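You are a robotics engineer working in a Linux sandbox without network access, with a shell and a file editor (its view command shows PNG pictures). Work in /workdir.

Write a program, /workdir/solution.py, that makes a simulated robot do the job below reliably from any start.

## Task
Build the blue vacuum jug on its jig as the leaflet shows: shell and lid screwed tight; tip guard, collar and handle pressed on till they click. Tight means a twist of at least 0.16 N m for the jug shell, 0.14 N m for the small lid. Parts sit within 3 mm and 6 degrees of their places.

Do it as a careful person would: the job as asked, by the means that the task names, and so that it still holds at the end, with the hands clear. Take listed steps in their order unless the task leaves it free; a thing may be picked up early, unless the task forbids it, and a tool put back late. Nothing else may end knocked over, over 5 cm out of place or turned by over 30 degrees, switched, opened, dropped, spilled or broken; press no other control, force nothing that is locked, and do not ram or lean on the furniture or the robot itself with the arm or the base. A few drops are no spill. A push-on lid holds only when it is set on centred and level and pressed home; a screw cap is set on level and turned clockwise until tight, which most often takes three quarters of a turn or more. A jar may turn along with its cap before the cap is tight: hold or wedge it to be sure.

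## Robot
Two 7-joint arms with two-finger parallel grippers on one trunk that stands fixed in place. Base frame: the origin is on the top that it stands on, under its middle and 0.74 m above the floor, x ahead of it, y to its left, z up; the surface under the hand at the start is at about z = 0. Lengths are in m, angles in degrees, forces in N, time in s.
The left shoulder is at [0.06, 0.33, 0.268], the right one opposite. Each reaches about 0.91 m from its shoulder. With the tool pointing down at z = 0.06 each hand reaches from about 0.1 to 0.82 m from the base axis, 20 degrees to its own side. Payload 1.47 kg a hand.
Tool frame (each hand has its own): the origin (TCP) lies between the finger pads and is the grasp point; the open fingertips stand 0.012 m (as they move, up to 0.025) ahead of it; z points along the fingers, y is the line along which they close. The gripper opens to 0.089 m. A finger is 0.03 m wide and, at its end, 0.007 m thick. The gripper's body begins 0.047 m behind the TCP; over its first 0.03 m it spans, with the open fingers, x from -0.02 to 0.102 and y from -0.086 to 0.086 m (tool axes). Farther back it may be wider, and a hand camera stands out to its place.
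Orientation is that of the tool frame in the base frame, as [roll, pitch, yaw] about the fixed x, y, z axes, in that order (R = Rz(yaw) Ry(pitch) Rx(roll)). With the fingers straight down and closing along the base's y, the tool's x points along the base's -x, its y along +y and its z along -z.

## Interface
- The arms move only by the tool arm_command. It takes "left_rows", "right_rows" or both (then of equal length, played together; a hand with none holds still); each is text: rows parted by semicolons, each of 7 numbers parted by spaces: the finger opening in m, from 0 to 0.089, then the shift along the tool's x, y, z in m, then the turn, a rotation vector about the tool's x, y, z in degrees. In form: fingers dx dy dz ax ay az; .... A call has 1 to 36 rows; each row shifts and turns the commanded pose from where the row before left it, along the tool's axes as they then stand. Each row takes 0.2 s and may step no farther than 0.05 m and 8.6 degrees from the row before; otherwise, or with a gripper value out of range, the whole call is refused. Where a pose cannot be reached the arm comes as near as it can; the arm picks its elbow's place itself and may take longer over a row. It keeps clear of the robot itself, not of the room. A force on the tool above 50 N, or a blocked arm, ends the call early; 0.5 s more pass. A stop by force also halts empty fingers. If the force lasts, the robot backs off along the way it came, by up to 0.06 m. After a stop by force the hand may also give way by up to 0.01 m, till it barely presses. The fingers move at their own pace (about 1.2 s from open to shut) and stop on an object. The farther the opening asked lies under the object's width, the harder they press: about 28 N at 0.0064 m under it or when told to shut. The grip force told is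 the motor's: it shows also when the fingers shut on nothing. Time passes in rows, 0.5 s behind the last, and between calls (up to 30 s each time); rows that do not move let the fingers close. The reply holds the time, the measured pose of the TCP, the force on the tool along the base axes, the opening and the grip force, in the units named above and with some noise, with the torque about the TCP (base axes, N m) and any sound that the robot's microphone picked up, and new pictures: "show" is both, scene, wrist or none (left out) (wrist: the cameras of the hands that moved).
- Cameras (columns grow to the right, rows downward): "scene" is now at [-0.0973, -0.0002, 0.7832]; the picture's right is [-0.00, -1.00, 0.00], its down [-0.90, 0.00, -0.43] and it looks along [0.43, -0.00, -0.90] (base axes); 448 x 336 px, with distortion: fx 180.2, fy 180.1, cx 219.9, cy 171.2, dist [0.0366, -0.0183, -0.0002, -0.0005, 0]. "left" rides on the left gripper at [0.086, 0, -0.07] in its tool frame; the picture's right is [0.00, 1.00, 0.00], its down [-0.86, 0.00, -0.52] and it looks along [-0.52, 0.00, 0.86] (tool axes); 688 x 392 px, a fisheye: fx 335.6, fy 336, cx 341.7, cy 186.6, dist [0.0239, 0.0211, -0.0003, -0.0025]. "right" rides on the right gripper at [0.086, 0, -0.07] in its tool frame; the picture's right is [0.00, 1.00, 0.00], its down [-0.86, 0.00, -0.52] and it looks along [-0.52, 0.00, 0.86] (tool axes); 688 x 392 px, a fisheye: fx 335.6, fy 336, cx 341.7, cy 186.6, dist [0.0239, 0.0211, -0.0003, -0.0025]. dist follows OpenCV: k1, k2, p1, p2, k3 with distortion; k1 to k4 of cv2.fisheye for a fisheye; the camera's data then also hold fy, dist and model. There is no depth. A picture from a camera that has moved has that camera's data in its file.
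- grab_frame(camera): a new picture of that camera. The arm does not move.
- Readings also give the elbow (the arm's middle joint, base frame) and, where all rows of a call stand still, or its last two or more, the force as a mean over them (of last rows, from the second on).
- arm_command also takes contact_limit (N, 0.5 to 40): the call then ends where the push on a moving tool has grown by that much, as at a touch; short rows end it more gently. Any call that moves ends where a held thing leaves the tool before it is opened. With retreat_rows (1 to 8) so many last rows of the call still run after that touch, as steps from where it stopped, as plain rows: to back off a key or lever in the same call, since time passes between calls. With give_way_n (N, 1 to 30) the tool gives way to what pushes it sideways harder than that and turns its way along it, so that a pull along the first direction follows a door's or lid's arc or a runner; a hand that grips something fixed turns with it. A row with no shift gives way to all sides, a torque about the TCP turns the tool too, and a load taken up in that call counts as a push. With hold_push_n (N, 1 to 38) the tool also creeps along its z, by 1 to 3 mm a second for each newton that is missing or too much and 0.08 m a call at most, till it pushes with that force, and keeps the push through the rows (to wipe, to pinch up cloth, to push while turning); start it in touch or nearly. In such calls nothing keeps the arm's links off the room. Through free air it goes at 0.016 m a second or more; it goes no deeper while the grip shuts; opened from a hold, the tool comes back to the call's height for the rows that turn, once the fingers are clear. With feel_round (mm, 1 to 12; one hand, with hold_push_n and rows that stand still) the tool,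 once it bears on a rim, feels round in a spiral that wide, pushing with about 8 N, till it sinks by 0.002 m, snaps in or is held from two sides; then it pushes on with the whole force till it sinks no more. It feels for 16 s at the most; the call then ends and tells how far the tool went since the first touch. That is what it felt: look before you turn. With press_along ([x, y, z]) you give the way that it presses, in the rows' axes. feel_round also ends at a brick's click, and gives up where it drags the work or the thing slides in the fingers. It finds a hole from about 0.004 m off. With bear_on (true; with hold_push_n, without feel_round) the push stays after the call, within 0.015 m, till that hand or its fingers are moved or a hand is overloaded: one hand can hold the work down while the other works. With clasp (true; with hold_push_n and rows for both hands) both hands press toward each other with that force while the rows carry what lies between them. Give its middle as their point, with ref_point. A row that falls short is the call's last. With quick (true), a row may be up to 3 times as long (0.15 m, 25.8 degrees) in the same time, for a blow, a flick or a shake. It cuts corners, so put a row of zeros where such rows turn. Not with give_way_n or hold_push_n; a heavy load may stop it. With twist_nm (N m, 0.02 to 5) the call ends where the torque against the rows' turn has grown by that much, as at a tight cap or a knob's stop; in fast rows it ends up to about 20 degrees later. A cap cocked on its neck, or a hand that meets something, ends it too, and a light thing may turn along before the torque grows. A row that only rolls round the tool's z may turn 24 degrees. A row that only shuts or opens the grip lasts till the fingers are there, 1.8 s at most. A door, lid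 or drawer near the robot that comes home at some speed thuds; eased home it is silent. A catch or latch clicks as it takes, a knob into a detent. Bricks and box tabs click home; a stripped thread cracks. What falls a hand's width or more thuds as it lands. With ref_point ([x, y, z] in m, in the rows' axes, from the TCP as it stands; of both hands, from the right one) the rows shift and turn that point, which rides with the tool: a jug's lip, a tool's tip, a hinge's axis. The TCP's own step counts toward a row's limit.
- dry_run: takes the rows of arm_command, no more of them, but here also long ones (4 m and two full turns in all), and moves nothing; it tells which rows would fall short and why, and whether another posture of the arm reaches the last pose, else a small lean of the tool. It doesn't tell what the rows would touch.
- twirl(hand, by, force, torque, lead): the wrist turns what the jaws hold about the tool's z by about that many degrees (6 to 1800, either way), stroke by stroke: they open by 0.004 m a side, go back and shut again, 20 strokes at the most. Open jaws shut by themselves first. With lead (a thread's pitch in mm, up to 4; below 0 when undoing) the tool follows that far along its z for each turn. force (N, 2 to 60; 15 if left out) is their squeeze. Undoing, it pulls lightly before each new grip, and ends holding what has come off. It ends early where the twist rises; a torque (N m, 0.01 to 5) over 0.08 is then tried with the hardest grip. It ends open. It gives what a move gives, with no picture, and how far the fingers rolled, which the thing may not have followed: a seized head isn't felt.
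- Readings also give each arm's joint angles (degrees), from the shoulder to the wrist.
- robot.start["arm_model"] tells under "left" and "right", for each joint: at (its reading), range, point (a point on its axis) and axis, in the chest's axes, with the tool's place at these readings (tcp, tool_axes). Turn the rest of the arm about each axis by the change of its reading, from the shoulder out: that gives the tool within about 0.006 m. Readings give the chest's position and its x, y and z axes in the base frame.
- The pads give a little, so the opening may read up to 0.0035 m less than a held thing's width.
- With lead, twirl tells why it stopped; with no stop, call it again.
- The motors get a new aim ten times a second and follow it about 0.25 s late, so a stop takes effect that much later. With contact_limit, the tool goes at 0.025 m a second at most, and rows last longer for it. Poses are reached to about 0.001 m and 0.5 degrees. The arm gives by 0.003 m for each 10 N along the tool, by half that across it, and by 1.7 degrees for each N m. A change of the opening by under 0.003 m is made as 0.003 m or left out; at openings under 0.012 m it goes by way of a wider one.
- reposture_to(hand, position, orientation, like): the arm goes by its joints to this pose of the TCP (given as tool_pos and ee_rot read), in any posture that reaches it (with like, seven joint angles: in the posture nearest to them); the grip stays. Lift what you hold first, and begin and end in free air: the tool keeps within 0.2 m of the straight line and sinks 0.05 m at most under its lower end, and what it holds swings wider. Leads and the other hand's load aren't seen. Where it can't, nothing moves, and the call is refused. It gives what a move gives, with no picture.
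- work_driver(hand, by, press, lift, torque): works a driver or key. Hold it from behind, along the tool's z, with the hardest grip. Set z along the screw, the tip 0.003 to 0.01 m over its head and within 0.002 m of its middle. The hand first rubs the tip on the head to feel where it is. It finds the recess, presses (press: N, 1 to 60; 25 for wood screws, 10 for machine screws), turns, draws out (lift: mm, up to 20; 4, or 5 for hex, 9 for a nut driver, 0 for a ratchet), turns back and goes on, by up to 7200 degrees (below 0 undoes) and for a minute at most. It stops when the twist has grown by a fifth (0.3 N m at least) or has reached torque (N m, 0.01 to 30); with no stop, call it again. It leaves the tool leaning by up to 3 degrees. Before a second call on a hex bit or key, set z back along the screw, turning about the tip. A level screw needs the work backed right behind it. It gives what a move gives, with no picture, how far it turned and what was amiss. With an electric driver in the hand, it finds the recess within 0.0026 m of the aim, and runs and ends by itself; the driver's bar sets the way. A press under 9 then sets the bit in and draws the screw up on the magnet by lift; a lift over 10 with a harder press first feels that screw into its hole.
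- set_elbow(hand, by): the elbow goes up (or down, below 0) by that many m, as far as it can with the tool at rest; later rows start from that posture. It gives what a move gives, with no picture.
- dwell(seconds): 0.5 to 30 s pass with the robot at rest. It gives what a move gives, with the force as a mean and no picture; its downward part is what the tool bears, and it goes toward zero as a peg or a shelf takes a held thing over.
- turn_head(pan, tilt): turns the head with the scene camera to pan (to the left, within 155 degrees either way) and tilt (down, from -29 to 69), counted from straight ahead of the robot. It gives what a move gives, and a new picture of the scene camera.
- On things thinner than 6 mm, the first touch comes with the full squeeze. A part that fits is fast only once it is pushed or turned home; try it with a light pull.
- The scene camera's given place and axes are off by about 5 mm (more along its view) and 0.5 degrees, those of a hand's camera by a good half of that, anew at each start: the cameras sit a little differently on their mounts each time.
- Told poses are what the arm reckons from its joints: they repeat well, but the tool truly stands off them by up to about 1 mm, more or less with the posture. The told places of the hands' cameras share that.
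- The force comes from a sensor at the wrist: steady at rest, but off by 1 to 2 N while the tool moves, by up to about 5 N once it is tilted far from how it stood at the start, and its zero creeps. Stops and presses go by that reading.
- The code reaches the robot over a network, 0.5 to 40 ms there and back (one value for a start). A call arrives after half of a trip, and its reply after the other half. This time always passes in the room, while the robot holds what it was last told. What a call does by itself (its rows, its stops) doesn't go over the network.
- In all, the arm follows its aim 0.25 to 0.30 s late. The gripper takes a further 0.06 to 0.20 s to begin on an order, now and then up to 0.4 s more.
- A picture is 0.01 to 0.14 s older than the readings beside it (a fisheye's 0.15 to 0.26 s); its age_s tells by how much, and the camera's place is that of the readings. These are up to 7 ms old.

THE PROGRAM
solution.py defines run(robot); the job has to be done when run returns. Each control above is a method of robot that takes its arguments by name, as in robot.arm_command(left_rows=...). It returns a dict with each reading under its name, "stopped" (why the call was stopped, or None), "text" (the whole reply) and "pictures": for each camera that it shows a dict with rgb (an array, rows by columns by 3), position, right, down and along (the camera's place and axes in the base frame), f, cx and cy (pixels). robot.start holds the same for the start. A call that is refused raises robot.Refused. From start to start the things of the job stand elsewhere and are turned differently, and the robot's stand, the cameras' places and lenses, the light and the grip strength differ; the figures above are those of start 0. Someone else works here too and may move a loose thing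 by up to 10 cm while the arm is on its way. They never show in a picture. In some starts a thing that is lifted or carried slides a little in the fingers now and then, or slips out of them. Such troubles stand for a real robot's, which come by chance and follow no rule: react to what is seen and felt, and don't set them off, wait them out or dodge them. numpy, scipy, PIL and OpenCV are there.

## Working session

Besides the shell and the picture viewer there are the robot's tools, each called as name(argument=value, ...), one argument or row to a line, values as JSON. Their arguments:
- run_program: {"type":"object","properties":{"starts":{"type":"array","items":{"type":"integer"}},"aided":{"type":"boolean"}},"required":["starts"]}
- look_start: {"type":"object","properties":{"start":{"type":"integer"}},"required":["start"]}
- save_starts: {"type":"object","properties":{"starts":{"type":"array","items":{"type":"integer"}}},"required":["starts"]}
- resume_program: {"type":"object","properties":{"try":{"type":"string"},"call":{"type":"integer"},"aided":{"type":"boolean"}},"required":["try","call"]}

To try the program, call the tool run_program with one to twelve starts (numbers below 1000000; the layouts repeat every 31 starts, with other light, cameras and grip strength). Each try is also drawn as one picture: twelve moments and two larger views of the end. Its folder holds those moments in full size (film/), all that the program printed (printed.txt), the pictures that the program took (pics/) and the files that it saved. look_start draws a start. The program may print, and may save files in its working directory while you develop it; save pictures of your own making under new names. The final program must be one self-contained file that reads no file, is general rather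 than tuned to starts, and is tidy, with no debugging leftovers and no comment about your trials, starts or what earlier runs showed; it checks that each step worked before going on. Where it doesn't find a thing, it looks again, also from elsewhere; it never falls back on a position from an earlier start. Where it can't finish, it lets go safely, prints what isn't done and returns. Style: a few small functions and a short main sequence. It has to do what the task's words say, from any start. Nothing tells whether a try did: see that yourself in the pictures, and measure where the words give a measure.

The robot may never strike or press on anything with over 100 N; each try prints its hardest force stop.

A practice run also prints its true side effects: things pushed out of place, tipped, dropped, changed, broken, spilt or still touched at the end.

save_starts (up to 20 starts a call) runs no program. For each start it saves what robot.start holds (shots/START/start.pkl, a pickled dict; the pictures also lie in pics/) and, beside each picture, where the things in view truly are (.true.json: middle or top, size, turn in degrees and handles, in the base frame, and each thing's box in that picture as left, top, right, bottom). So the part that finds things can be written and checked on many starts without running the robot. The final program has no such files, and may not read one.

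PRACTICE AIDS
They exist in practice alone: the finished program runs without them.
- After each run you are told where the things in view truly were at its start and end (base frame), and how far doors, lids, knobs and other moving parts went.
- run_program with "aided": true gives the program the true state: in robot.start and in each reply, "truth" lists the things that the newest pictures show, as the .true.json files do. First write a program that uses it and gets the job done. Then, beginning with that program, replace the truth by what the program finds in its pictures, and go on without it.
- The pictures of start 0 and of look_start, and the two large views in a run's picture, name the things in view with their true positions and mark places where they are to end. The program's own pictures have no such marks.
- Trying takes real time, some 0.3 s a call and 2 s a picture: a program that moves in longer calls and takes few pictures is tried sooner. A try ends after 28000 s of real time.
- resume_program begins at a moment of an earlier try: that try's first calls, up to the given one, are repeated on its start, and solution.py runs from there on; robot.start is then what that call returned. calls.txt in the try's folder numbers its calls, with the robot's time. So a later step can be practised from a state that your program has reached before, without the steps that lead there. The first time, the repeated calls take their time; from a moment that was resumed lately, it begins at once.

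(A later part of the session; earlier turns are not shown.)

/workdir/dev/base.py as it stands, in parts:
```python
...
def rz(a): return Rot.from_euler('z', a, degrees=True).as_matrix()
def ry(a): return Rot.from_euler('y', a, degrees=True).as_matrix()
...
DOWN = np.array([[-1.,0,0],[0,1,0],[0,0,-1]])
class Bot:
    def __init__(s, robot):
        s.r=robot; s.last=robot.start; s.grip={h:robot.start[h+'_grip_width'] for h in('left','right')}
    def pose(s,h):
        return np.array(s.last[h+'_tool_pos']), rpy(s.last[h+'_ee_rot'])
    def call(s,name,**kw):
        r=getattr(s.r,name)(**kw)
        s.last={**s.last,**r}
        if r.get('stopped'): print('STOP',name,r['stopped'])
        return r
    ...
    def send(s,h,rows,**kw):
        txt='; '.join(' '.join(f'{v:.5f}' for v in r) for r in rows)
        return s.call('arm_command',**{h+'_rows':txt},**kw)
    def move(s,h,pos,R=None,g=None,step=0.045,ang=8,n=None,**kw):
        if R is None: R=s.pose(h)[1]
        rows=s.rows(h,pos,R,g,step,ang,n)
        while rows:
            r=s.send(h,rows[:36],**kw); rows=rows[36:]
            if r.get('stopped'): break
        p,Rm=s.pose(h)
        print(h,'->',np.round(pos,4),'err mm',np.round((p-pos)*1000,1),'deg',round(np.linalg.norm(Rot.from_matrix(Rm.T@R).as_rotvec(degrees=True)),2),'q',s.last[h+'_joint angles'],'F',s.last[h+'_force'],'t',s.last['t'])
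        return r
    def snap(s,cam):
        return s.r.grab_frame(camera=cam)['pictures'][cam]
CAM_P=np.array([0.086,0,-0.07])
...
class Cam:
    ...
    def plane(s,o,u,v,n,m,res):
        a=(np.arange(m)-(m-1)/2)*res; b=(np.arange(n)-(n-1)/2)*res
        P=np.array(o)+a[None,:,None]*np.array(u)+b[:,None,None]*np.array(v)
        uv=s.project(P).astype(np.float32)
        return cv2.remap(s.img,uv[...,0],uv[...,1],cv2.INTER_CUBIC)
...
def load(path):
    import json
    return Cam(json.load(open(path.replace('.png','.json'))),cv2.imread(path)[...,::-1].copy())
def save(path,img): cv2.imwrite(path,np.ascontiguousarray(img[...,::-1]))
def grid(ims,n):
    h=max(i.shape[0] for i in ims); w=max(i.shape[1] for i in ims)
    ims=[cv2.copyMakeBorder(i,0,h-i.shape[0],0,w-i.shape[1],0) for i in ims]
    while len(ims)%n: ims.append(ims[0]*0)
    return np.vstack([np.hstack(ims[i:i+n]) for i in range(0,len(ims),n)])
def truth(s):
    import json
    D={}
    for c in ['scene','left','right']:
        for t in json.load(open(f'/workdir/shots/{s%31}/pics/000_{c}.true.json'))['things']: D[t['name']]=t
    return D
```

View /workdir/m1.png

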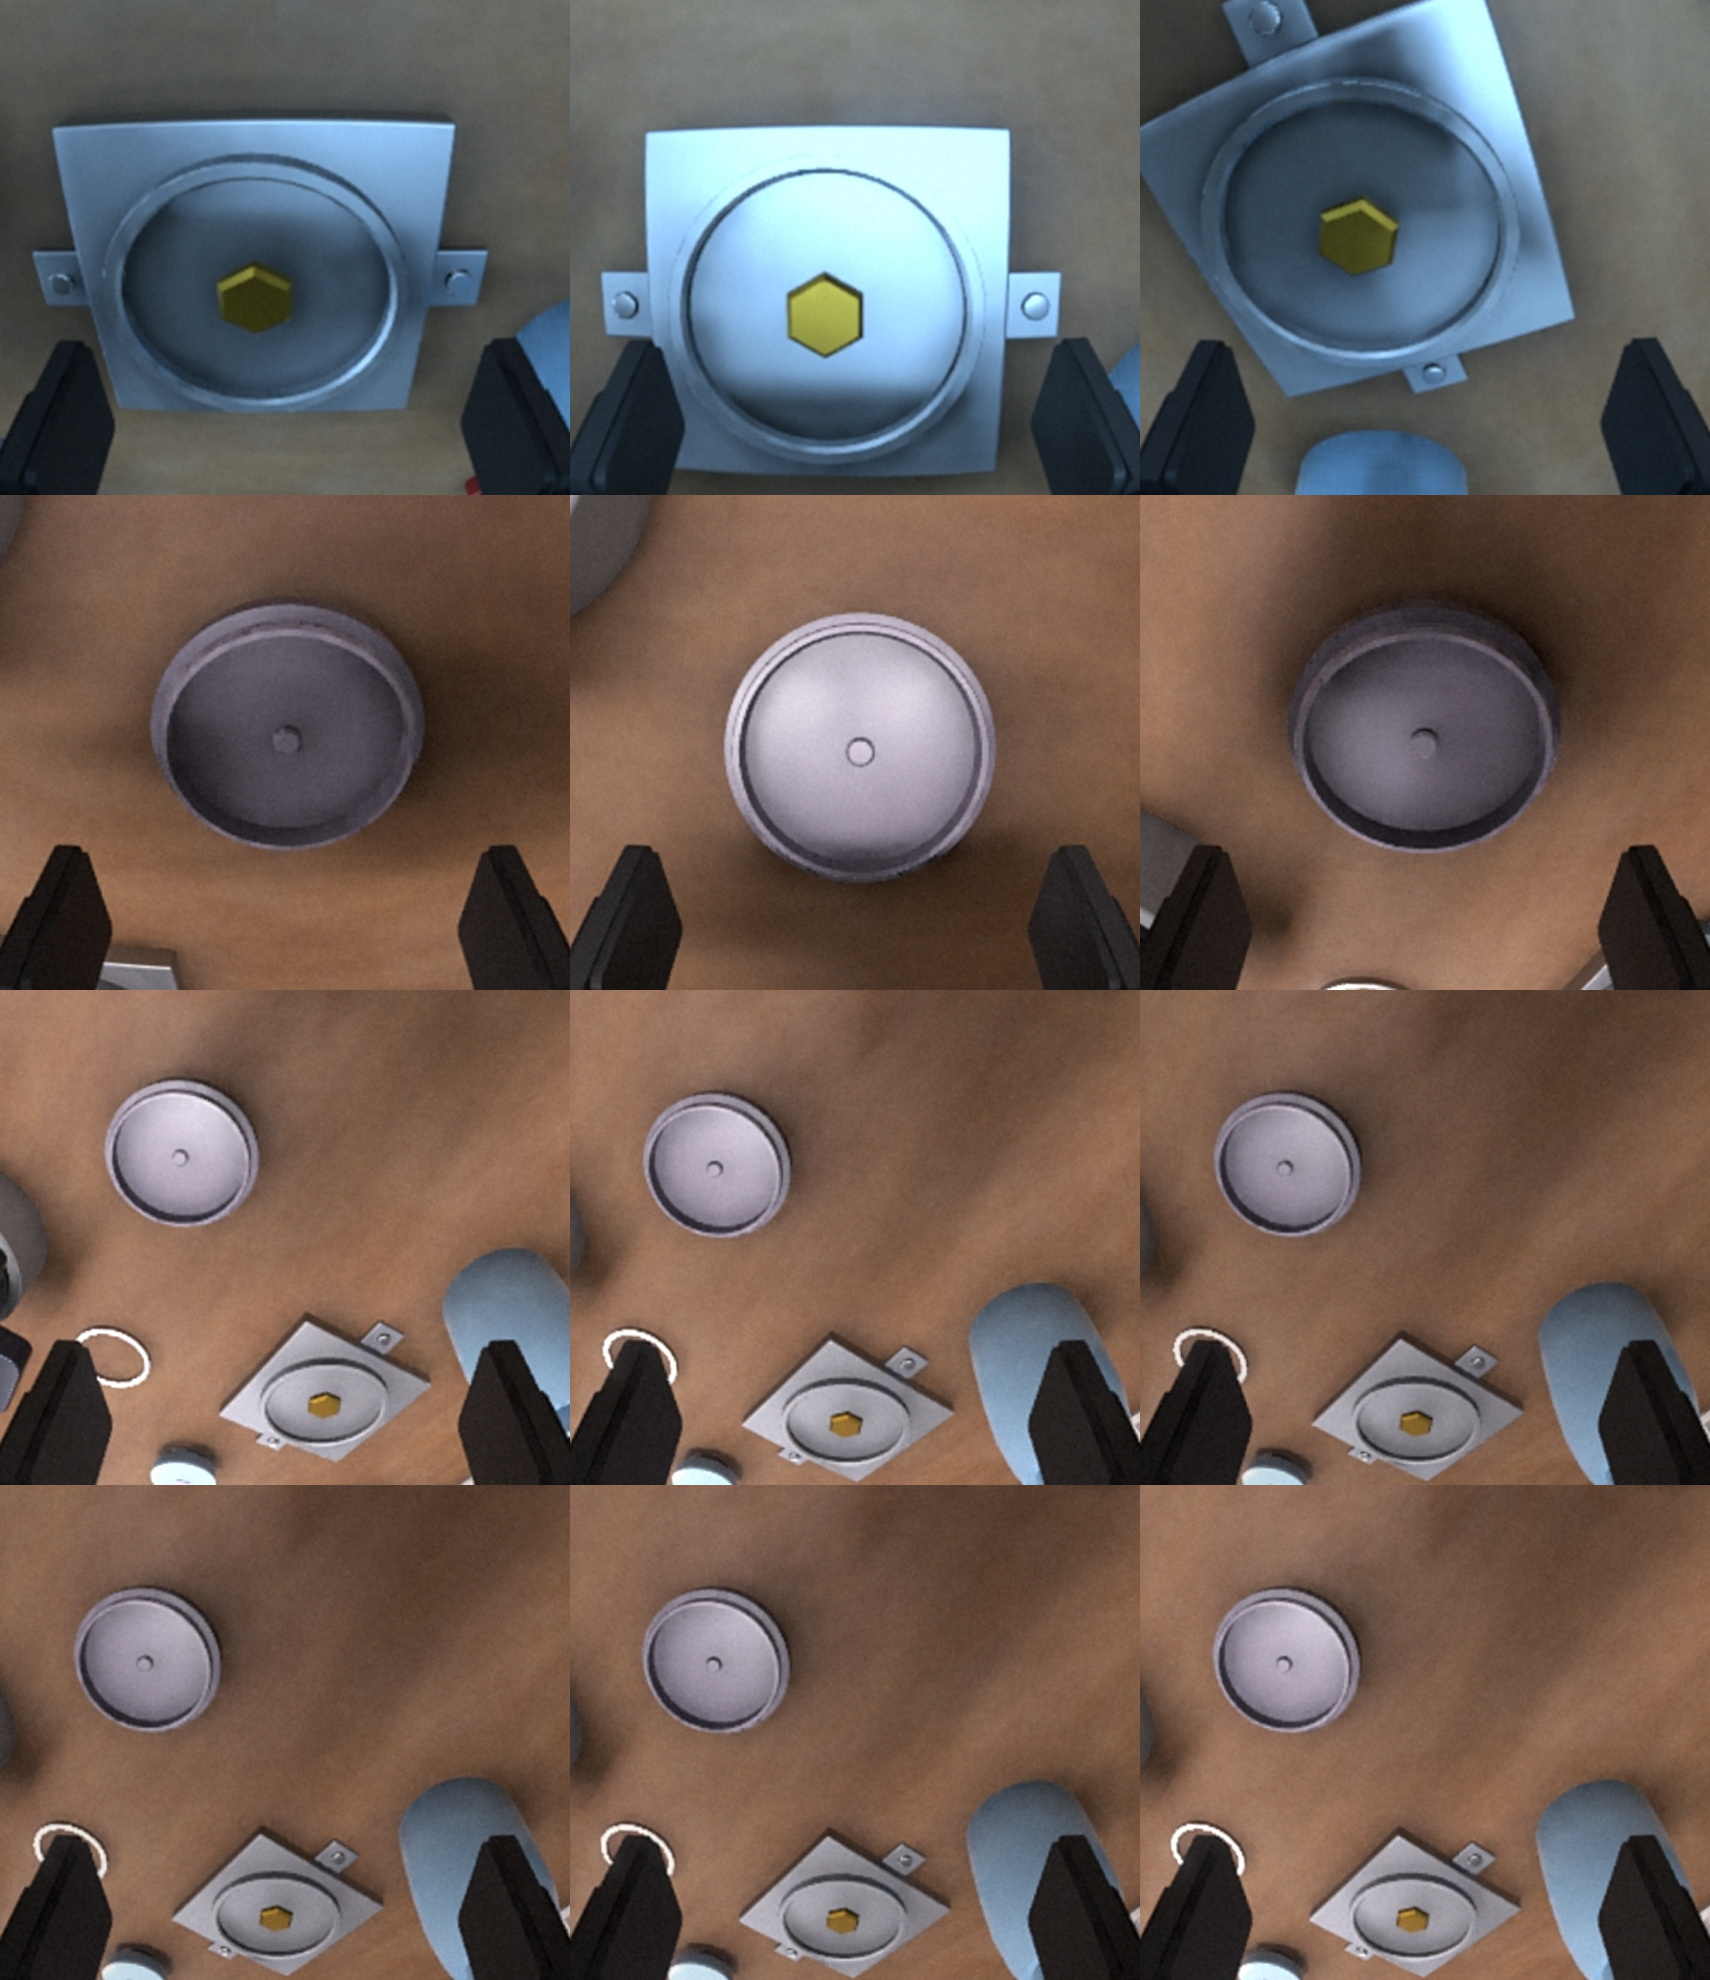

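```bash
cd /workdir; python3 - <<'E'
import sys,pickle; sys.path.insert(0,'dev')
from base import *
o=pickle.load(open('dev/close26.pkl','rb'))
ims=[]
for n in ['tip guard','jug shell','glass liner','spout collar','jug handle','small lid','trim ring','short strainer']:
    for d in o[n]:
        ims.append(d['rgb'][20:350,177:507])
save('m1.png',grid(ims,6))
E
sed -n '2,12p;30,56p' runs/005_start26/printed.txt | cut -c1-200 | sed 's/err mm.*deg//; s/ F .*//'
```

```text
right -> [ 0.35 -0.45  0.33]  0.0 q [49.0, -54.2, -43.2, 126.7, -34.0, 97.1, -164.6]
left -> [0.35 0.45 0.33]  0.0 q [50.8, -55.4, -43.8, 126.4, -35.1, 98.2, -163.5]
STOP arm_command stopped in row 3 (left hand): the arm was blocked (forearm on something outside); the commanded pose is now the measured one
left -> [0.3508 0.4505 0.2   ]  0.84 q [45.8, -55.6, -49.6, 139.7, -39.4, 85.8, -164.1]
left -> [0.1036 0.125  0.2   ]  0.22 q [64.0, -57.9, 12.2, 163.6, 10.6, 74.3, -112.5]
left -> [0.1036 0.125  0.0785]  0.17 q [67.0, -43.3, 16.0, 178.2, 15.6, 45.1, -112.5]
left -> [0.1275 0.125  0.0694]  0.36 q [62.8, -22.0, -8.9, 167.8, 22.0, 50.6, -141.6]
left -> [0.127  0.1241 0.2   ]  0.33 q [58.1, -40.8, -6.2, 156.5, 16.0, 79.1, -131.1]
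left -> [0.0979 0.1169 0.2   ]  0.58 q [85.4, -55.0, -5.2, 162.9, -3.9, 72.0, -166.7]
left -> [0.0979 0.1169 0.0785]  0.37 q [89.9, -40.5, -14.6, 177.2, -13.6, 43.5, -161.1]
left -> [0.0982 0.1176 0.2   ]  0.32 q [92.1, -56.1, -10.5, 163.0, -9.0, 72.8, -160.9]
left -> [0.1515 0.1872 0.2   ]  0.0 q [55.8, -66.6, 0.3, 166.6, 1.2, 82.1, -175.1]
left -> [0.4296 0.127  0.2   ]  0.52 q [52.1, -7.3, -22.7, 129.3, -3.2, 58.0, -148.6]
left -> [0.4296 0.127  0.0696]  0.17 q [50.6, 7.3, -21.6, 138.1, 4.5, 35.4, -154.4]
left -> [0.4535 0.127  0.0604]  0.56 q [41.5, 27.3, -20.8, 110.4, 19.5, 68.7, -170.4]
left -> [0.4535 0.1268 0.2   ]  0.1 q [40.5, 15.7, -20.5, 101.7, 13.7, 87.1, -164.2]
left -> [0.429  0.1239 0.2   ]  0.41 q [45.9, -7.1, -16.2, 129.0, -2.3, 58.3, -170.1]
left -> [0.429  0.1239 0.0696]  0.3 q [44.7, 7.2, -15.2, 138.2, 3.0, 34.7, -174.0]
left -> [0.4294 0.1233 0.2   ]  0.14 q [44.0, -7.5, -14.1, 129.8, -2.4, 57.2, -169.9]
left -> [0.3406 0.153  0.2   ]  0.24 q [45.8, -26.4, -12.5, 146.3, -6.5, 59.5, -142.0]
left -> [0.3406 0.153  0.1946]  0.33 q [45.9, -25.4, -12.9, 146.5, -6.2, 58.8, -142.5]
left -> [0.3645 0.153  0.1854]  0.1 q [46.3, -1.1, -22.4, 124.1, 9.5, 80.1, -159.6]
left -> [0.3652 0.1527 0.2   ]  0.1 q [46.2, -2.2, -22.2, 122.9, 9.1, 82.3, -158.9]
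left -> [0.3349 0.1449 0.2   ]  0.14 q [106.6, -56.9, -58.8, 142.3, -46.5, 80.3, -175.3]
left -> [0.3349 0.1449 0.1945]  0.33 q [107.9, -58.4, -59.9, 142.5, -48.1, 81.0, -174.1]
left -> [0.3356 0.145  0.2   ]  0.14 q [109.0, -60.0, -59.4, 141.8, -48.6, 83.0, -173.2]
left -> [0.4136 0.28   0.2   ]  0.0 q [85.5, -53.7, -63.0, 137.7, -47.0, 78.9, -132.2]
left -> [0.4136 0.28   0.1986]  0.24 q [85.3, -53.8, -62.9, 138.2, -47.2, 78.8, -132.1]
left -> [0.4375 0.28   0.1894]  0.33 q [112.3, -47.2, -87.7, 112.5, -32.9, 96.0, -140.7]
left -> [0.4372 0.2798 0.2   ]  0.2 q [111.8, -46.7, -86.6, 111.7, -32.3, 97.1, -140.7]
STOP arm_command stopped in row 10 (left hand): the arm was blocked; the commanded pose is now the measured one
left -> [0.4079 0.2719 0.2   ]  11.77 q [106.9, -80.0, -62.4, 131.6, -62.6, 107.2, -174.6]
STOP arm_command stopped in row 2 (left hand): the arm was blocked; the commanded pose is now the measured one
left -> [0.4079 0.2719 0.1985]  11.38 q [108.7, -79.7, -62.2, 131.5, -62.9, 107.4, -173.4]
left -> [0.4133 0.2622 0.25  ]  0.1 q [109.9, -75.6, -57.3, 126.3, -57.8, 110.3, -174.4]
STOP arm_command stopped in row 3 (left hand): the arm was blocked (upper arm on something outside); the commanded pose is now the measured one
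left -> [0.35 0.45 0.33]  48.85 q [105.1, -75.7, -54.1, 127.3, -55.1, 111.3, -166.0]
right -> [ 0.3505 -0.4491  0.2   ]  0.0 q [45.9, -57.1, -55.4, 145.2, -44.6, 79.9, -162.6]
```

View /workdir/m1.png

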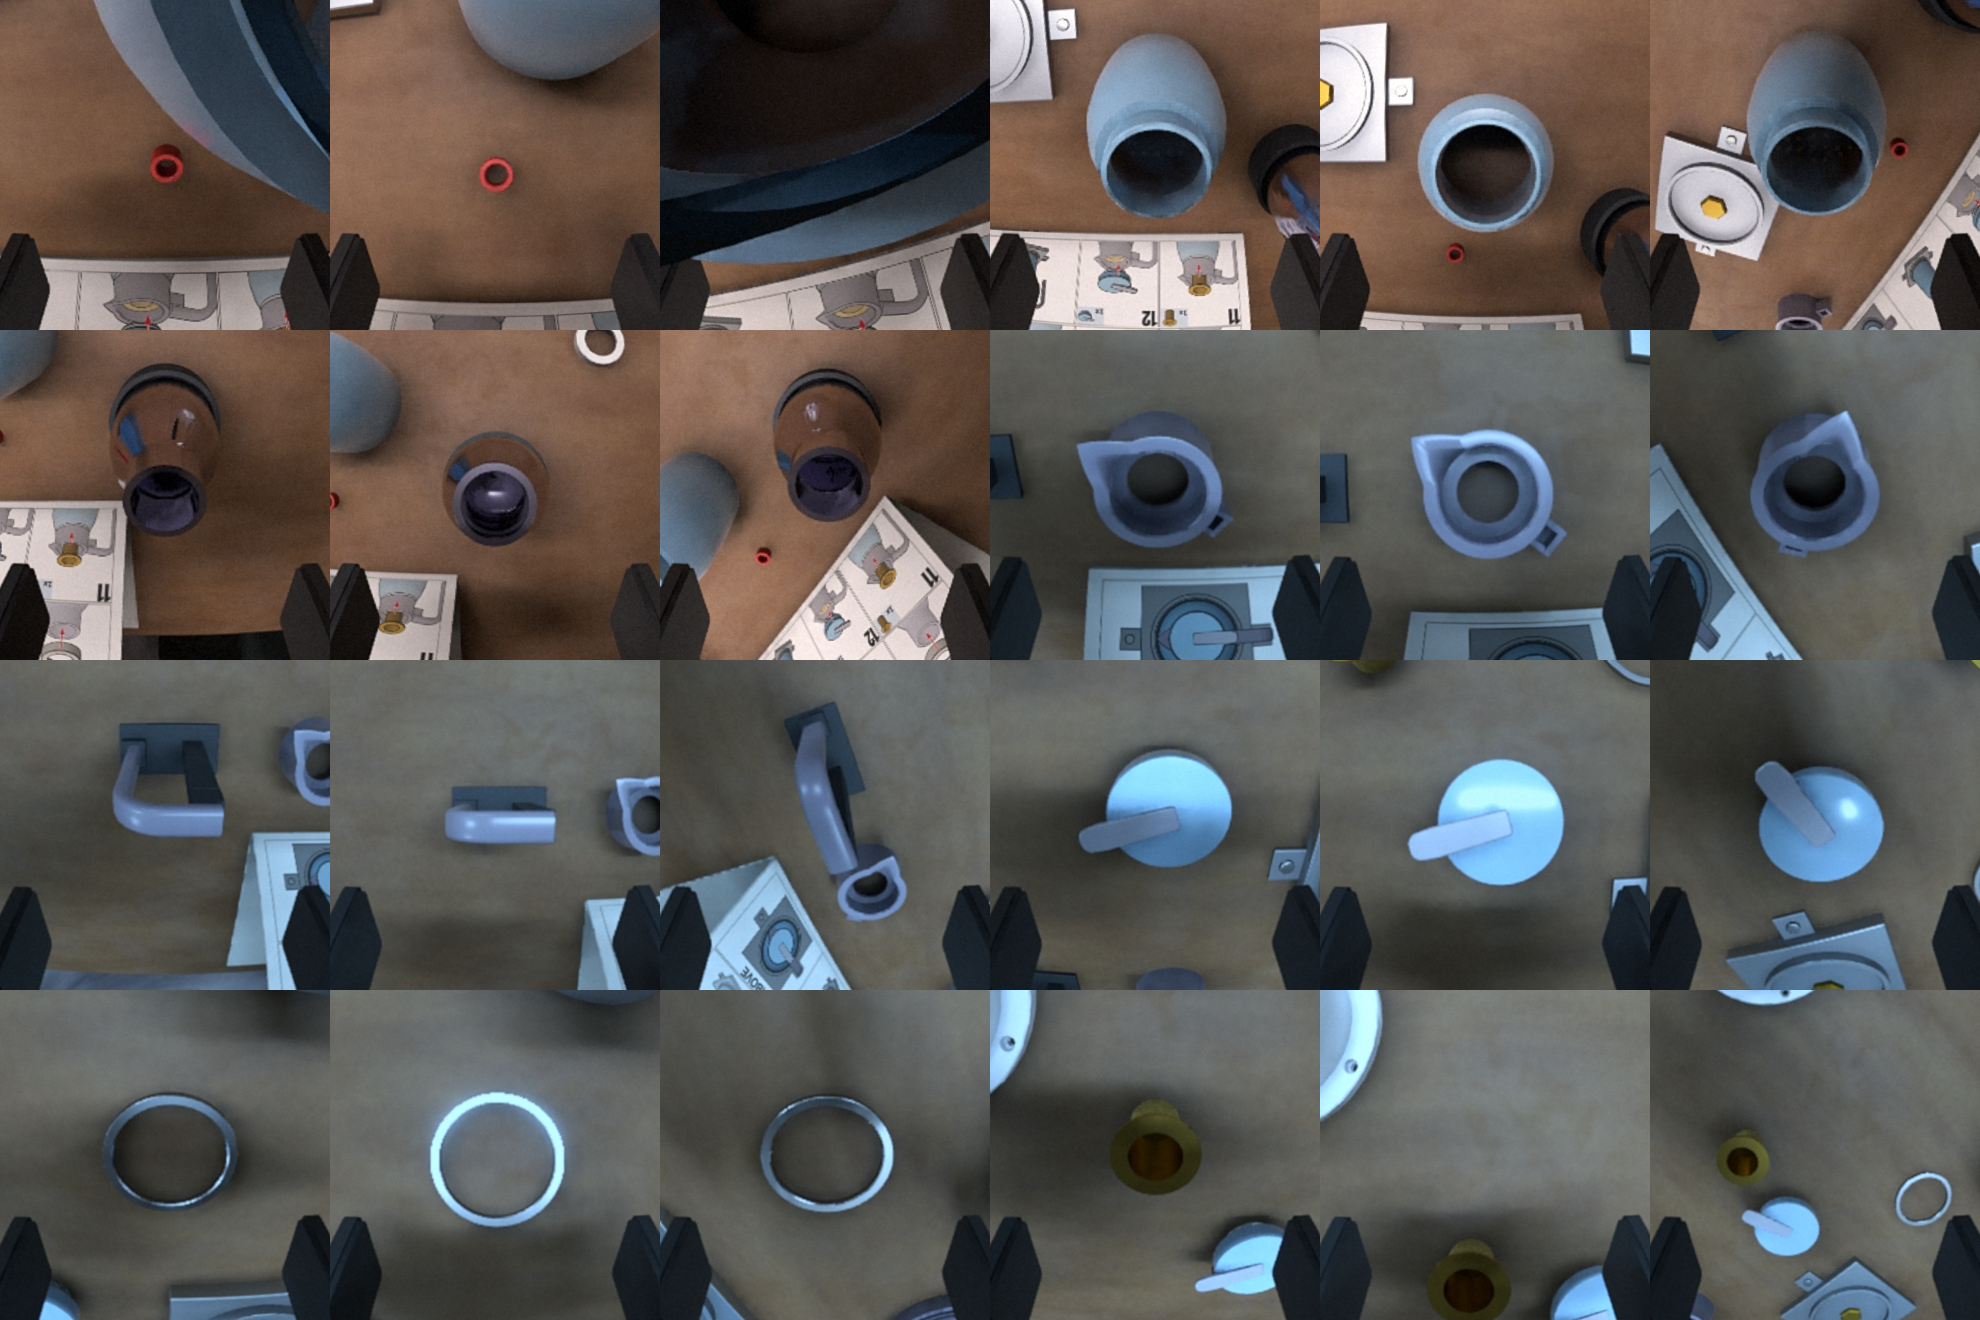

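```bash
cd /workdir; cat > dev/kin.py <<'E'
from base import *
class Kin:
    def __init__(s,m,chest=(0,0,0.268)):
        s.at=np.array(m['at']); s.lim=np.array(m['range']); s.pt=np.array(m['point'])+chest; s.ax=np.array(m['axis']); s.ax/=np.linalg.norm(s.ax,axis=1)[:,None]
        s.tcp=np.array(m['tcp'])+chest; s.R0=np.array(m['tool_axes']).T
    def fk(s,q):
        R=np.eye(3); t=np.zeros(3); P=[];A=[]
        for i in range(7):
            p=R@s.pt[i]+t; a=R@s.ax[i]; P.append(p);A.append(a)
            D=Rot.from_rotvec(a*np.radians(q[i]-s.at[i])).as_matrix()
            R=D@R; t=D@(t-p)+p
        return R@s.tcp+t,R@s.R0,np.array(P),np.array(A)
E
python3 - <<'E'
import sys,pickle; sys.path.insert(0,'dev')
from kin import *
np.set_printoptions(precision=4,suppress=True,linewidth=150)
for st in (26,0):
  s=pickle.load(open(f'shots/{st}/start.pkl','rb'))
  for h in ('left','right'):
    k=Kin(s['arm_model'][h]); p,R,P,A=k.fk(np.zeros(7)); print(h,p,R.round(3).tolist()); print(np.hstack([P,A]))
k=Kin(pickle.load(open(f'shots/26/start.pkl','rb'))['arm_model']['left'])
for q in [[50.8, -55.4, -43.8, 126.4, -35.1, 98.2, -163.5],[45.8, -55.6, -49.6, 139.7, -39.4, 85.8, -164.1],[106.9, -80.0, -62.4, 131.6, -62.6, 107.2, -174.6],[105.1, -75.7, -54.1, 127.3, -55.1, 111.3, -166.0],[109.0, -60.0, -59.4, 141.8, -48.6, 83.0, -173.2]]:
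    p,R,P,A=k.fk(np.array(q)); print(p,P[2],P[3],P[4])
ims=[]
for st in (26,17,5,0,4,20):
    c=load(f'shots/{st}/pics/000_scene.png'); im=c.plane([0.2,0.2,0],[0,-1,0],[-1,0,0],300,450,0.004).copy()
    for y in np.arange(-0.6,1.1,0.1):
        u=int(224.5-(y-0.2)/0.004); cv2.line(im,(u,0),(u,8),(0,255,0)); cv2.putText(im,f'{y*10:.0f}',(u-5,20),0,0.35,(0,255,0))
    cv2.putText(im,f"{st} {truth(st)['jug handle']['centre']}",(5,290),0,0.5,(0,255,0))
    ims.append(im)
save('m1.png',grid(ims,3))
E
```

```text
left [-0.0411  0.33    1.1503] [[-1.0, -0.0, -0.0], [0.0, -1.0, 0.0], [-0.0, 0.0, 1.0]]
[[ 0.06    0.33    0.268   0.      0.     -1.    ]
 [ 0.06    0.33    0.268   0.0001  1.      0.    ]
 [ 0.06    0.33    0.561   0.     -0.     -1.    ]
 [ 0.1125  0.33    0.561   0.0001  1.     -0.    ]
 [ 0.0351  0.33    0.9036  0.0001 -0.0001 -1.    ]
 [ 0.0351  0.33    0.9036  0.0001  1.     -0.    ]
 [-0.041   0.33    1.0005  0.0001 -0.0001 -1.    ]]
right [-0.041  -0.33    1.1503] [[-1.0, 0.0, 0.0], [-0.0, -1.0, -0.0], [0.0, -0.0, 1.0]]
[[ 0.06   -0.33    0.268   0.      0.      1.    ]
 [ 0.06   -0.33    0.268   0.      1.      0.    ]
 [ 0.06   -0.33    0.561   0.0001  0.      1.    ]
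 [ 0.1125 -0.33    0.561   0.0001  1.      0.    ]
 [ 0.035  -0.3299  0.9035  0.0001  0.      1.    ]
 [ 0.035  -0.3299  0.9035  0.      1.      0.    ]
 [-0.0409 -0.33    1.0005  0.0001 -0.0001  1.    ]]
left [-0.0409  0.3299  1.1504] [[-1.0, 0.0, -0.0], [-0.0, -1.0, -0.0], [-0.0, -0.0, 1.0]]
[[ 0.06    0.33    0.268   0.      0.     -1.    ]
 [ 0.06    0.33    0.268  -0.      1.      0.    ]
 [ 0.06    0.33    0.561  -0.      0.     -1.    ]
 [ 0.1125  0.33    0.561  -0.0001  1.      0.    ]
 [ 0.035   0.3299  0.9036  0.0001  0.0001 -1.    ]
 [ 0.035   0.3299  0.9036 -0.0002  1.      0.0002]
 [-0.0409  0.3299  1.0006  0.0001  0.0002 -1.    ]]
right [-0.0409 -0.3299  1.1504] [[-1.0, -0.0, -0.0], [0.0, -1.0, -0.0], [-0.0, -0.0, 1.0]]
[[ 0.06   -0.33    0.268   0.      0.      1.    ]
 [ 0.06   -0.33    0.268   0.      1.      0.    ]
 [ 0.06   -0.33    0.5611 -0.      0.      1.    ]
 [ 0.1125 -0.33    0.5611  0.0001  1.     -0.    ]
 [ 0.035  -0.33    0.9036 -0.0001 -0.      1.    ]
 [ 0.035  -0.33    0.9036  0.0001  1.      0.    ]
 [-0.0409 -0.3299  1.0006 -0.     -0.      1.    ]]
[0.3509 0.4502 0.3298] [-0.0924  0.5169  0.4344] [-0.0507  0.5232  0.4656] [0.2785 0.4718 0.5767]
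[0.3503 0.4487 0.2448] [-0.1085  0.5033  0.4335] [-0.0665  0.5174  0.4617] [0.2798 0.4678 0.4924]
[0.4135 0.2718 0.2022] [0.1439 0.6061 0.3189] [0.1872 0.5885 0.3429] [0.3923 0.3259 0.4538]
[0.4002 0.2833 0.2645] [0.134  0.6041 0.3404] [0.1731 0.5857 0.3702] [0.374  0.3371 0.5157]
[0.3354 0.145  0.2006] [0.1426 0.5699 0.4145] [0.181  0.5426 0.4377] [0.3179 0.2193 0.4472]
```

View /workdir/m1.png

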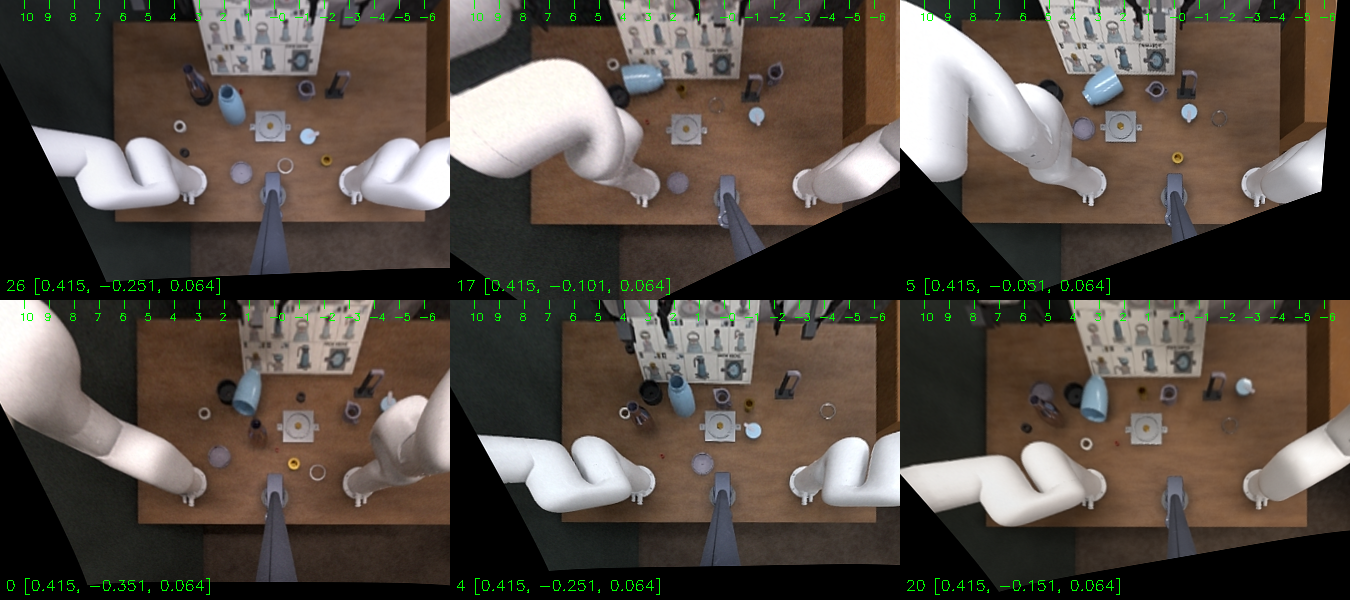

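```bash
cd /workdir
cat > dev/kin.py <<'E'
from base import *
def rodrigues(axis, ang):
    K=np.cross(np.eye(3),axis)
    return np.eye(3)+np.sin(ang)[:,None,None]*K+(1-np.cos(ang))[:,None,None]*(K@K)
class Kin:
    def __init__(s,m,chest=(0,0,0.268)):
        s.at=np.array(m['at']); s.lim=np.array(m['range']); s.pt=np.array(m['point'])+chest; s.ax=np.array(m['axis']); s.ax/=np.linalg.norm(s.ax,axis=1)[:,None]
        s.tcp=np.array(m['tcp'])+chest; s.R0=np.array(m['tool_axes']).T
    def fk(s,q):
        q=np.atleast_2d(q); n=len(q)
        R=np.tile(np.eye(3),(n,1,1)); P=np.zeros((n,7,3)); A=np.zeros((n,7,3)); p=np.zeros((n,3)); prev=np.zeros(3)
        for i in range(7):
            p=p+R@(s.pt[i]-prev); prev=s.pt[i]
            P[:,i]=p; A[:,i]=R@s.ax[i]
            R=R@rodrigues(s.ax[i],np.radians(q[:,i]-s.at[i]))
        return p+R@(s.tcp-prev),R@s.R0,P,A
    def ik(s,pos,R,q,hold=None,iters=40):
        q=np.array(np.atleast_2d(q),float)
        for _ in range(iters):
            p,Rc,P,A=s.fk(q)
            e=np.hstack([pos-p,0.3*Rot.from_matrix(R@Rc.transpose(0,2,1)).as_rotvec()])
            J=np.concatenate([np.cross(A,p[:,None]-P),0.3*A],2).transpose(0,2,1)
            if hold is not None: J[:,:,hold]=0
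            d=(J.transpose(0,2,1)@np.linalg.solve(J@J.transpose(0,2,1)+1e-4*np.eye(6),e[...,None]))[...,0]
            d*=np.minimum(1,0.5/(abs(d).max(1,keepdims=True)+1e-9))
            q+=np.degrees(d); q[:,::2]=(q[:,::2]+180)%360-180
        ok=(np.linalg.norm(e,axis=1)<3e-4)&(q>s.lim[:,0]+2).all(1)&(q<s.lim[:,1]-2).all(1)
        return q,ok
def goto(b,h,pos,R,q3=0,like=None):
    k=Kin(b.r.start['arm_model'][h]); sg=1 if h=='right' else -1
    az=sg*np.degrees(np.arctan2(pos[1]-k.pt[0][1],pos[0]-0.06))
    seeds=[[az,0,q3,120,a,c,d] for a in (0,-70,70) for c in (60,-20,120) for d in (-120,0,120)] if like is None else [like]
    q,ok=k.ik(np.array(pos),R,seeds,hold=2)
    if not ok.any(): print('no ik',pos); return
    q=q[ok]; q=q[np.argmin(abs(q[:,4])+0.3*abs(q[:,6]))]
    t=b.last['t']
    try: r=b.call('reposture_to',hand=h,position=list(map(float,pos)),orientation=list(map(float,Rot.from_matrix(R).as_euler('xyz',degrees=True))),like=list(map(float,q)))
    except b.r.Refused as e: print('REFUSED',pos,q.round(),e); return
    p,Rm=b.pose(h)
    print('goto',h,np.round(pos,3),'want',q.round(),'got',b.last[h+'_joint angles'],'err',np.round((p-pos)*1000,1),round(np.linalg.norm(Rot.from_matrix(Rm.T@R).as_rotvec(degrees=True)),2),'dt',round(b.last['t']-t,1))
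    return r
OUT=rz(180)@DOWN
E
cat > solution.py <<'E'
import sys,pickle,time; sys.path.insert(0,'/workdir/dev')
from kin import *
def run(robot):
    b=Bot(robot); out={}
    r=goto(b,'right',[0.35,-0.35,0.3],OUT); print(r['text'][:300])
    goto(b,'left',[0.3,0.15,0.3],OUT)
    b.move('left',[0.3,0.15,0.2])
    for i in range(3): b.move('left',[0.3,0.15,0.2])
    for d in (0.0003,0.0006,0.0009,0.0003):
        b.send('left',[[0.089,0.0003,0,0,0,0,0]]); print(b.pose('left')[0])
    for d in range(3):
        b.send('left',[[0.089,0,0,0,0,0,0]]*3); print(b.pose('left')[0])
    b.move('left',[0.3,0.25,0.2]); b.move('left',[0.3,0.15,0.2]); b.move('left',[0.3,0.15,0.2],rz(90)@OUT);b.move('left',[0.3,0.15,0.2],OUT)
    # right camera looks along +y
    R=rz(90)@ry(-59)@DOWN
    R=rz(-90)@ry(121)@OUT@np.eye(3)
    R=np.array([[0,0,1.],[1,0,0],[0,1,0]]).T; R=R@ry(31)
    c=np.array([0.3,-0.1,0.28]); p=c-R@CAM_P
    goto(b,'right',p,R)
    for yaw in (0,90):
        for g in (0.089,0.05,0.015):
            b.move('left',[0.3,0.15,0.2],rz(yaw)@OUT,g=g); b.send('left',[[g,0,0,0,0,0,0]]*4)
            if yaw==0 and g==0.05: continue
            out[yaw,g]=(b.snap('right'),b.pose('left'),b.last['left_grip_width'],b.last['left_joint angles'],b.snap('left'))
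    pickle.dump(out,open('/workdir/dev/hand.pkl','wb'))
E
```

```text
(no output)
```

run_program(
  starts=[7],
)

```text
start 7: the program ran to its end; ended at 44 s after 39 calls; force stops 0; side effects: none; picture: runs/006_start7/film.png
truly, at the start (base frame, m): small base cap middle [0.404, 0.291, 0.01], turned -161.0 degrees; rubber cushion middle [0.159, 0.312, 0.006], turned -138.0 degrees; glass liner middle [0.473, 0.459, 0.068], turned -152.0 degrees; neck gasket middle [0.181, 0.435, 0.006], turned 108.0 degrees; trim ring middle [0.503, -0.206, 0.002], turned 125.0 degrees; short strainer middle [0.169, -0.111, 0.021], turned 168.0 degrees; tip guard middle [0.296, 0.434, 0.006], turned 91.0 degrees; jug shell middle [0.411, 0.127, 0.043], turned 37.0 degrees; spout collar middle [0.342, -0.039, 0.018], turned 5.0 degrees; jug handle middle [0.415, -0.151, 0.064], turned 90.0 degrees; small lid middle [0.257, -0.297, 0.016], turned -172.0 degrees; leaflet middle [0.584, 0.11, 0.133], turned -90.0 degrees
truly, at the end (base frame, m): small base cap middle [0.404, 0.291, 0.01], turned -161.0 degrees; rubber cushion middle [0.159, 0.312, 0.006], turned -138.0 degrees; glass liner middle [0.473, 0.459, 0.068], turned -152.0 degrees; neck gasket middle [0.181, 0.435, 0.006], turned 108.0 degrees; trim ring middle [0.503, -0.206, 0.002], turned 125.0 degrees; short strainer middle [0.169, -0.111, 0.021], turned 168.0 degrees; tip guard middle [0.296, 0.434, 0.006], turned 91.0 degrees; jug shell middle [0.411, 0.127, 0.043], turned 37.0 degrees; spout collar middle [0.342, -0.039, 0.018], turned 5.0 degrees; jug handle middle [0.415, -0.151, 0.064], turned 90.0 degrees; small lid middle [0.257, -0.297, 0.016], turned -172.0 degrees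; leaflet middle [0.584, 0.11, 0.133], turned -90.0 degrees
-4.0] err [ 0.   0.1 -0.5] 0.17 dt 3.5
t: 3.5
left_tool_pos: [0.1277, 0.6157, 0.2703]
left_ee_rot: [-180.0, 0.0, -180.0]
left_force: [0.0, 0.0, 0.1]
left_moment: [0.0, 0.01, 0.0]
left_grip_width: 0.0887
left_gripper_force: 0.1
left_joint angles: [-72.2, -36.8, -3.5, 142.3, -2.2, 74.5, 105.6]
left_elbow: [0.0161, 0.2039, 0.5342]
right_too
goto left [0.3  0.15 0.3 ] want [ 37. -35.   0. 137.  -0.  79.  37.] got [35.3, -35.5, 1.4, 136.6, 0.6, 78.7, 36.4] err [ 0.1 -0.7  0.2] 0.25 dt 2.9
left -> [0.3  0.15 0.2 ] err mm [-1.   0.8  0. ] deg 0.14 q [34.6, -33.0, 2.1, 151.5, 1.2, 61.4, 36.0] F [-0.5, 0.4, 0.1] t 7.6
left -> [0.3  0.15 0.2 ] err mm [ 0.2 -0.1 -0.3] deg 0.0 q [34.6, -32.7, 2.1, 151.4, 1.2, 61.1, 36.1] F [-0.2, -0.1, 0.1] t 8.3
left -> [0.3  0.15 0.2 ] err mm [ 0.2 -0.1 -0.2] deg 0.0 q [34.6, -32.7, 2.1, 151.4, 1.2, 61.1, 36.1] F [-0.2, -0.2, 0.1] t 9.1
left -> [0.3  0.15 0.2 ] err mm [ 0.2 -0.1 -0.2] deg 0.0 q [34.6, -32.7, 2.1, 151.4, 1.2, 61.1, 36.1] F [-0.2, 0.0, 0.0] t 9.9
[0.3002 0.15   0.1998]
[0.3002 0.15   0.1998]
[0.3015 0.1503 0.2008]
[0.3015 0.1502 0.2008]
[0.3015 0.1502 0.2008]
[0.3015 0.1502 0.2008]
[0.3015 0.1502 0.2008]
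left -> [0.3  0.25 0.2 ] err mm [-0.3  0.3 -0.8] deg 0.2 q [27.9, -45.2, -8.6, 158.5, -6.5, 66.3, 24.6] F [0.0, -0.2, 0.1] t 17.7
left -> [0.3  0.15 0.2 ] err mm [ 0.5  0.6 -0.7] deg 0.2 q [34.7, -32.7, 2.0, 151.5, 1.1, 61.1, 36.0] F [0.0, -0.1, -0.1] t 19.7
left -> [0.3  0.15 0.2 ] err mm [-0.9 -1.4  1. ] deg 0.36 q [16.2, -34.3, 19.0, 150.7, 12.0, 62.9, 116.3] F [-0.2, 0.0, -0.1] t 23.5
left -> [0.3  0.15 0.2 ] err mm [ 0.  -0.2 -0.7] deg 0.17 q [34.9, -32.7, 1.8, 151.4, 1.1, 61.1, 35.8] F [-0.1, -0.3, 0.0] t 26.5
no ik [0.3        0.00429499 0.24233628]
left -> [0.3  0.15 0.2 ] err mm [0.2 0.8 0.6] deg 0.14 q [34.8, -32.8, 1.8, 151.3, 1.0, 61.4, 36.0] F [0.1, 0.0, 0.1] t 27.2
left -> [0.3  0.15 0.2 ] err mm [ 0.2 -0.3 -0.6] deg 0.17 q [34.9, -32.5, 1.9, 151.3, 1.1, 61.1, 36.1] F [0.1, 0.0, 0.1] t 29.5
left -> [0.3  0.15 0.2 ] err mm [ 0.2 -0.5  0.5] deg 0.14 q [34.9, -32.7, 1.9, 151.2, 1.1, 61.3, 36.1] F [0.0, 0.0, 0.0] t 32.2
left -> [0.3  0.15 0.2 ] err mm [-0.2 -0.1 -0.1] deg 0.55 q [16.3, -34.0, 18.7, 150.7, 11.8, 62.9, 116.2] F [0.0, 0.0, 0.0] t 36.6
left -> [0.3  0.15 0.2 ] err mm [-0.3 -0.1  0. ] deg 0.22 q [16.2, -34.4, 19.0, 151.0, 11.8, 62.5, 116.7] F [0.0, 0.0, -0.1] t 39.4
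left -> [0.3  0.15 0.2 ] err mm [ 0.7 -0.1 -0.1] deg 0.33 q [16.3, -34.5, 18.6, 151.2, 12.1, 62.2, 116.3] F [-0.2, 0.0, 0.0] t 42.1
```

```bash
cd /workdir; cut -c1-230 $(ls -d runs/* | tail -1)/printed.txt | head -40
```

```text
goto right [ 0.35 -0.35  0.3 ] want [ -4. -37.   0. 138.   0.  80.  -4.] got [-4.1, -37.4, 0.1, 137.9, 0.1, 79.4, -4.0] err [ 0.   0.1 -0.5] 0.17 dt 3.5
t: 3.5
left_tool_pos: [0.1277, 0.6157, 0.2703]
left_ee_rot: [-180.0, 0.0, -180.0]
left_force: [0.0, 0.0, 0.1]
left_moment: [0.0, 0.01, 0.0]
left_grip_width: 0.0887
left_gripper_force: 0.1
left_joint angles: [-72.2, -36.8, -3.5, 142.3, -2.2, 74.5, 105.6]
left_elbow: [0.0161, 0.2039, 0.5342]
right_too
goto left [0.3  0.15 0.3 ] want [ 37. -35.   0. 137.  -0.  79.  37.] got [35.3, -35.5, 1.4, 136.6, 0.6, 78.7, 36.4] err [ 0.1 -0.7  0.2] 0.25 dt 2.9
left -> [0.3  0.15 0.2 ] err mm [-1.   0.8  0. ] deg 0.14 q [34.6, -33.0, 2.1, 151.5, 1.2, 61.4, 36.0] F [-0.5, 0.4, 0.1] t 7.6
left -> [0.3  0.15 0.2 ] err mm [ 0.2 -0.1 -0.3] deg 0.0 q [34.6, -32.7, 2.1, 151.4, 1.2, 61.1, 36.1] F [-0.2, -0.1, 0.1] t 8.3
left -> [0.3  0.15 0.2 ] err mm [ 0.2 -0.1 -0.2] deg 0.0 q [34.6, -32.7, 2.1, 151.4, 1.2, 61.1, 36.1] F [-0.2, -0.2, 0.1] t 9.1
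left -> [0.3  0.15 0.2 ] err mm [ 0.2 -0.1 -0.2] deg 0.0 q [34.6, -32.7, 2.1, 151.4, 1.2, 61.1, 36.1] F [-0.2, 0.0, 0.0] t 9.9
[0.3002 0.15   0.1998]
[0.3002 0.15   0.1998]
[0.3015 0.1503 0.2008]
[0.3015 0.1502 0.2008]
[0.3015 0.1502 0.2008]
[0.3015 0.1502 0.2008]
[0.3015 0.1502 0.2008]
left -> [0.3  0.25 0.2 ] err mm [-0.3  0.3 -0.8] deg 0.2 q [27.9, -45.2, -8.6, 158.5, -6.5, 66.3, 24.6] F [0.0, -0.2, 0.1] t 17.7
left -> [0.3  0.15 0.2 ] err mm [ 0.5  0.6 -0.7] deg 0.2 q [34.7, -32.7, 2.0, 151.5, 1.1, 61.1, 36.0] F [0.0, -0.1, -0.1] t 19.7
left -> [0.3  0.15 0.2 ] err mm [-0.9 -1.4  1. ] deg 0.36 q [16.2, -34.3, 19.0, 150.7, 12.0, 62.9, 116.3] F [-0.2, 0.0, -0.1] t 23.5
left -> [0.3  0.15 0.2 ] err mm [ 0.  -0.2 -0.7] deg 0.17 q [34.9, -32.7, 1.8, 151.4, 1.1, 61.1, 35.8] F [-0.1, -0.3, 0.0] t 26.5
no ik [0.3        0.00429499 0.24233628]
left -> [0.3  0.15 0.2 ] err mm [0.2 0.8 0.6] deg 0.14 q [34.8, -32.8, 1.8, 151.3, 1.0, 61.4, 36.0] F [0.1, 0.0, 0.1] t 27.2
left -> [0.3  0.15 0.2 ] err mm [ 0.2 -0.3 -0.6] deg 0.17 q [34.9, -32.5, 1.9, 151.3, 1.1, 61.1, 36.1] F [0.1, 0.0, 0.1] t 29.5
left -> [0.3  0.15 0.2 ] err mm [ 0.2 -0.5  0.5] deg 0.14 q [34.9, -32.7, 1.9, 151.2, 1.1, 61.3, 36.1] F [0.0, 0.0, 0.0] t 32.2
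left -> [0.3  0.15 0.2 ] err mm [-0.2 -0.1 -0.1] deg 0.55 q [16.3, -34.0, 18.7, 150.7, 11.8, 62.9, 116.2] F [0.0, 0.0, 0.0] t 36.6
left -> [0.3  0.15 0.2 ] err mm [-0.3 -0.1  0. ] deg 0.22 q [16.2, -34.4, 19.0, 151.0, 11.8, 62.5, 116.7] F [0.0, 0.0, -0.1] t 39.4
left -> [0.3  0.15 0.2 ] err mm [ 0.7 -0.1 -0.1] deg 0.33 q [16.3, -34.5, 18.6, 151.2, 12.1, 62.2, 116.3] F [-0.2, 0.0, 0.0] t 42.1
```

```bash
cd /workdir; python3 - <<'E'
import re
s=open('dev/kin.py').read()
s=s.replace("    if not ok.any(): print('no ik',pos); return\n    q=q[ok]; q=q[np.argmin(abs(q[:,4])+0.3*abs(q[:,6]))]",
"""    if not ok.any():
        rs=np.random.default_rng(0); q,ok=k.ik(np.array(pos),R,rs.uniform([-90,-60,-90,30,-170,-60,-170],[90,60,90,170,170,170,170],(200,7)),iters=80)
        ok&=(abs(q[:,1])<70)&(abs(q[:,2])<70)
    if not ok.any(): print('no ik',pos); return
    q=q[ok]; q=q[np.argmin(abs(q[:,4])+0.3*abs(q[:,6])+abs(q[:,2]))]""")
open('dev/kin.py','w').write(s)
s=open('dev/base.py').read()
s=s.replace("        print(h,'->'","        log(h,'->'").replace("class Bot:","def log(*a):\n    print(*a,file=open('log.txt','a'))\nclass Bot:")
open('dev/base.py','w').write(s)
E
cat > solution.py <<'E'
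import sys,pickle,time; sys.path.insert(0,'/workdir/dev')
from kin import *
def run(robot):
    b=Bot(robot); out={}
    r=goto(b,'right',[0.35,-0.35,0.3],OUT)
    goto(b,'left',[0.3,0.25,0.3],OUT)
    b.move('left',[0.3,0.25,0.2])
    R=np.array([[0,0,1.],[1,0,0],[0,1,0]]).T; R=R@ry(31)
    c=np.array([0.3,-0.07,0.28]); p=c-R@CAM_P
    goto(b,'right',p,R)
    for yaw in (0,90):
        for g in (0.089,0.05,0.015):
            b.move('left',[0.3,0.25,0.2],rz(yaw)@OUT,g=g); b.send('left',[[g,0,0,0,0,0,0]]*4)
            out[yaw,g]=(b.snap('right'),b.pose('left'),b.last['left_grip_width'],b.last['left_joint angles'],b.snap('left'))
    pickle.dump(out,open('/workdir/dev/hand.pkl','wb'))
E
```

```text
(no output)
```

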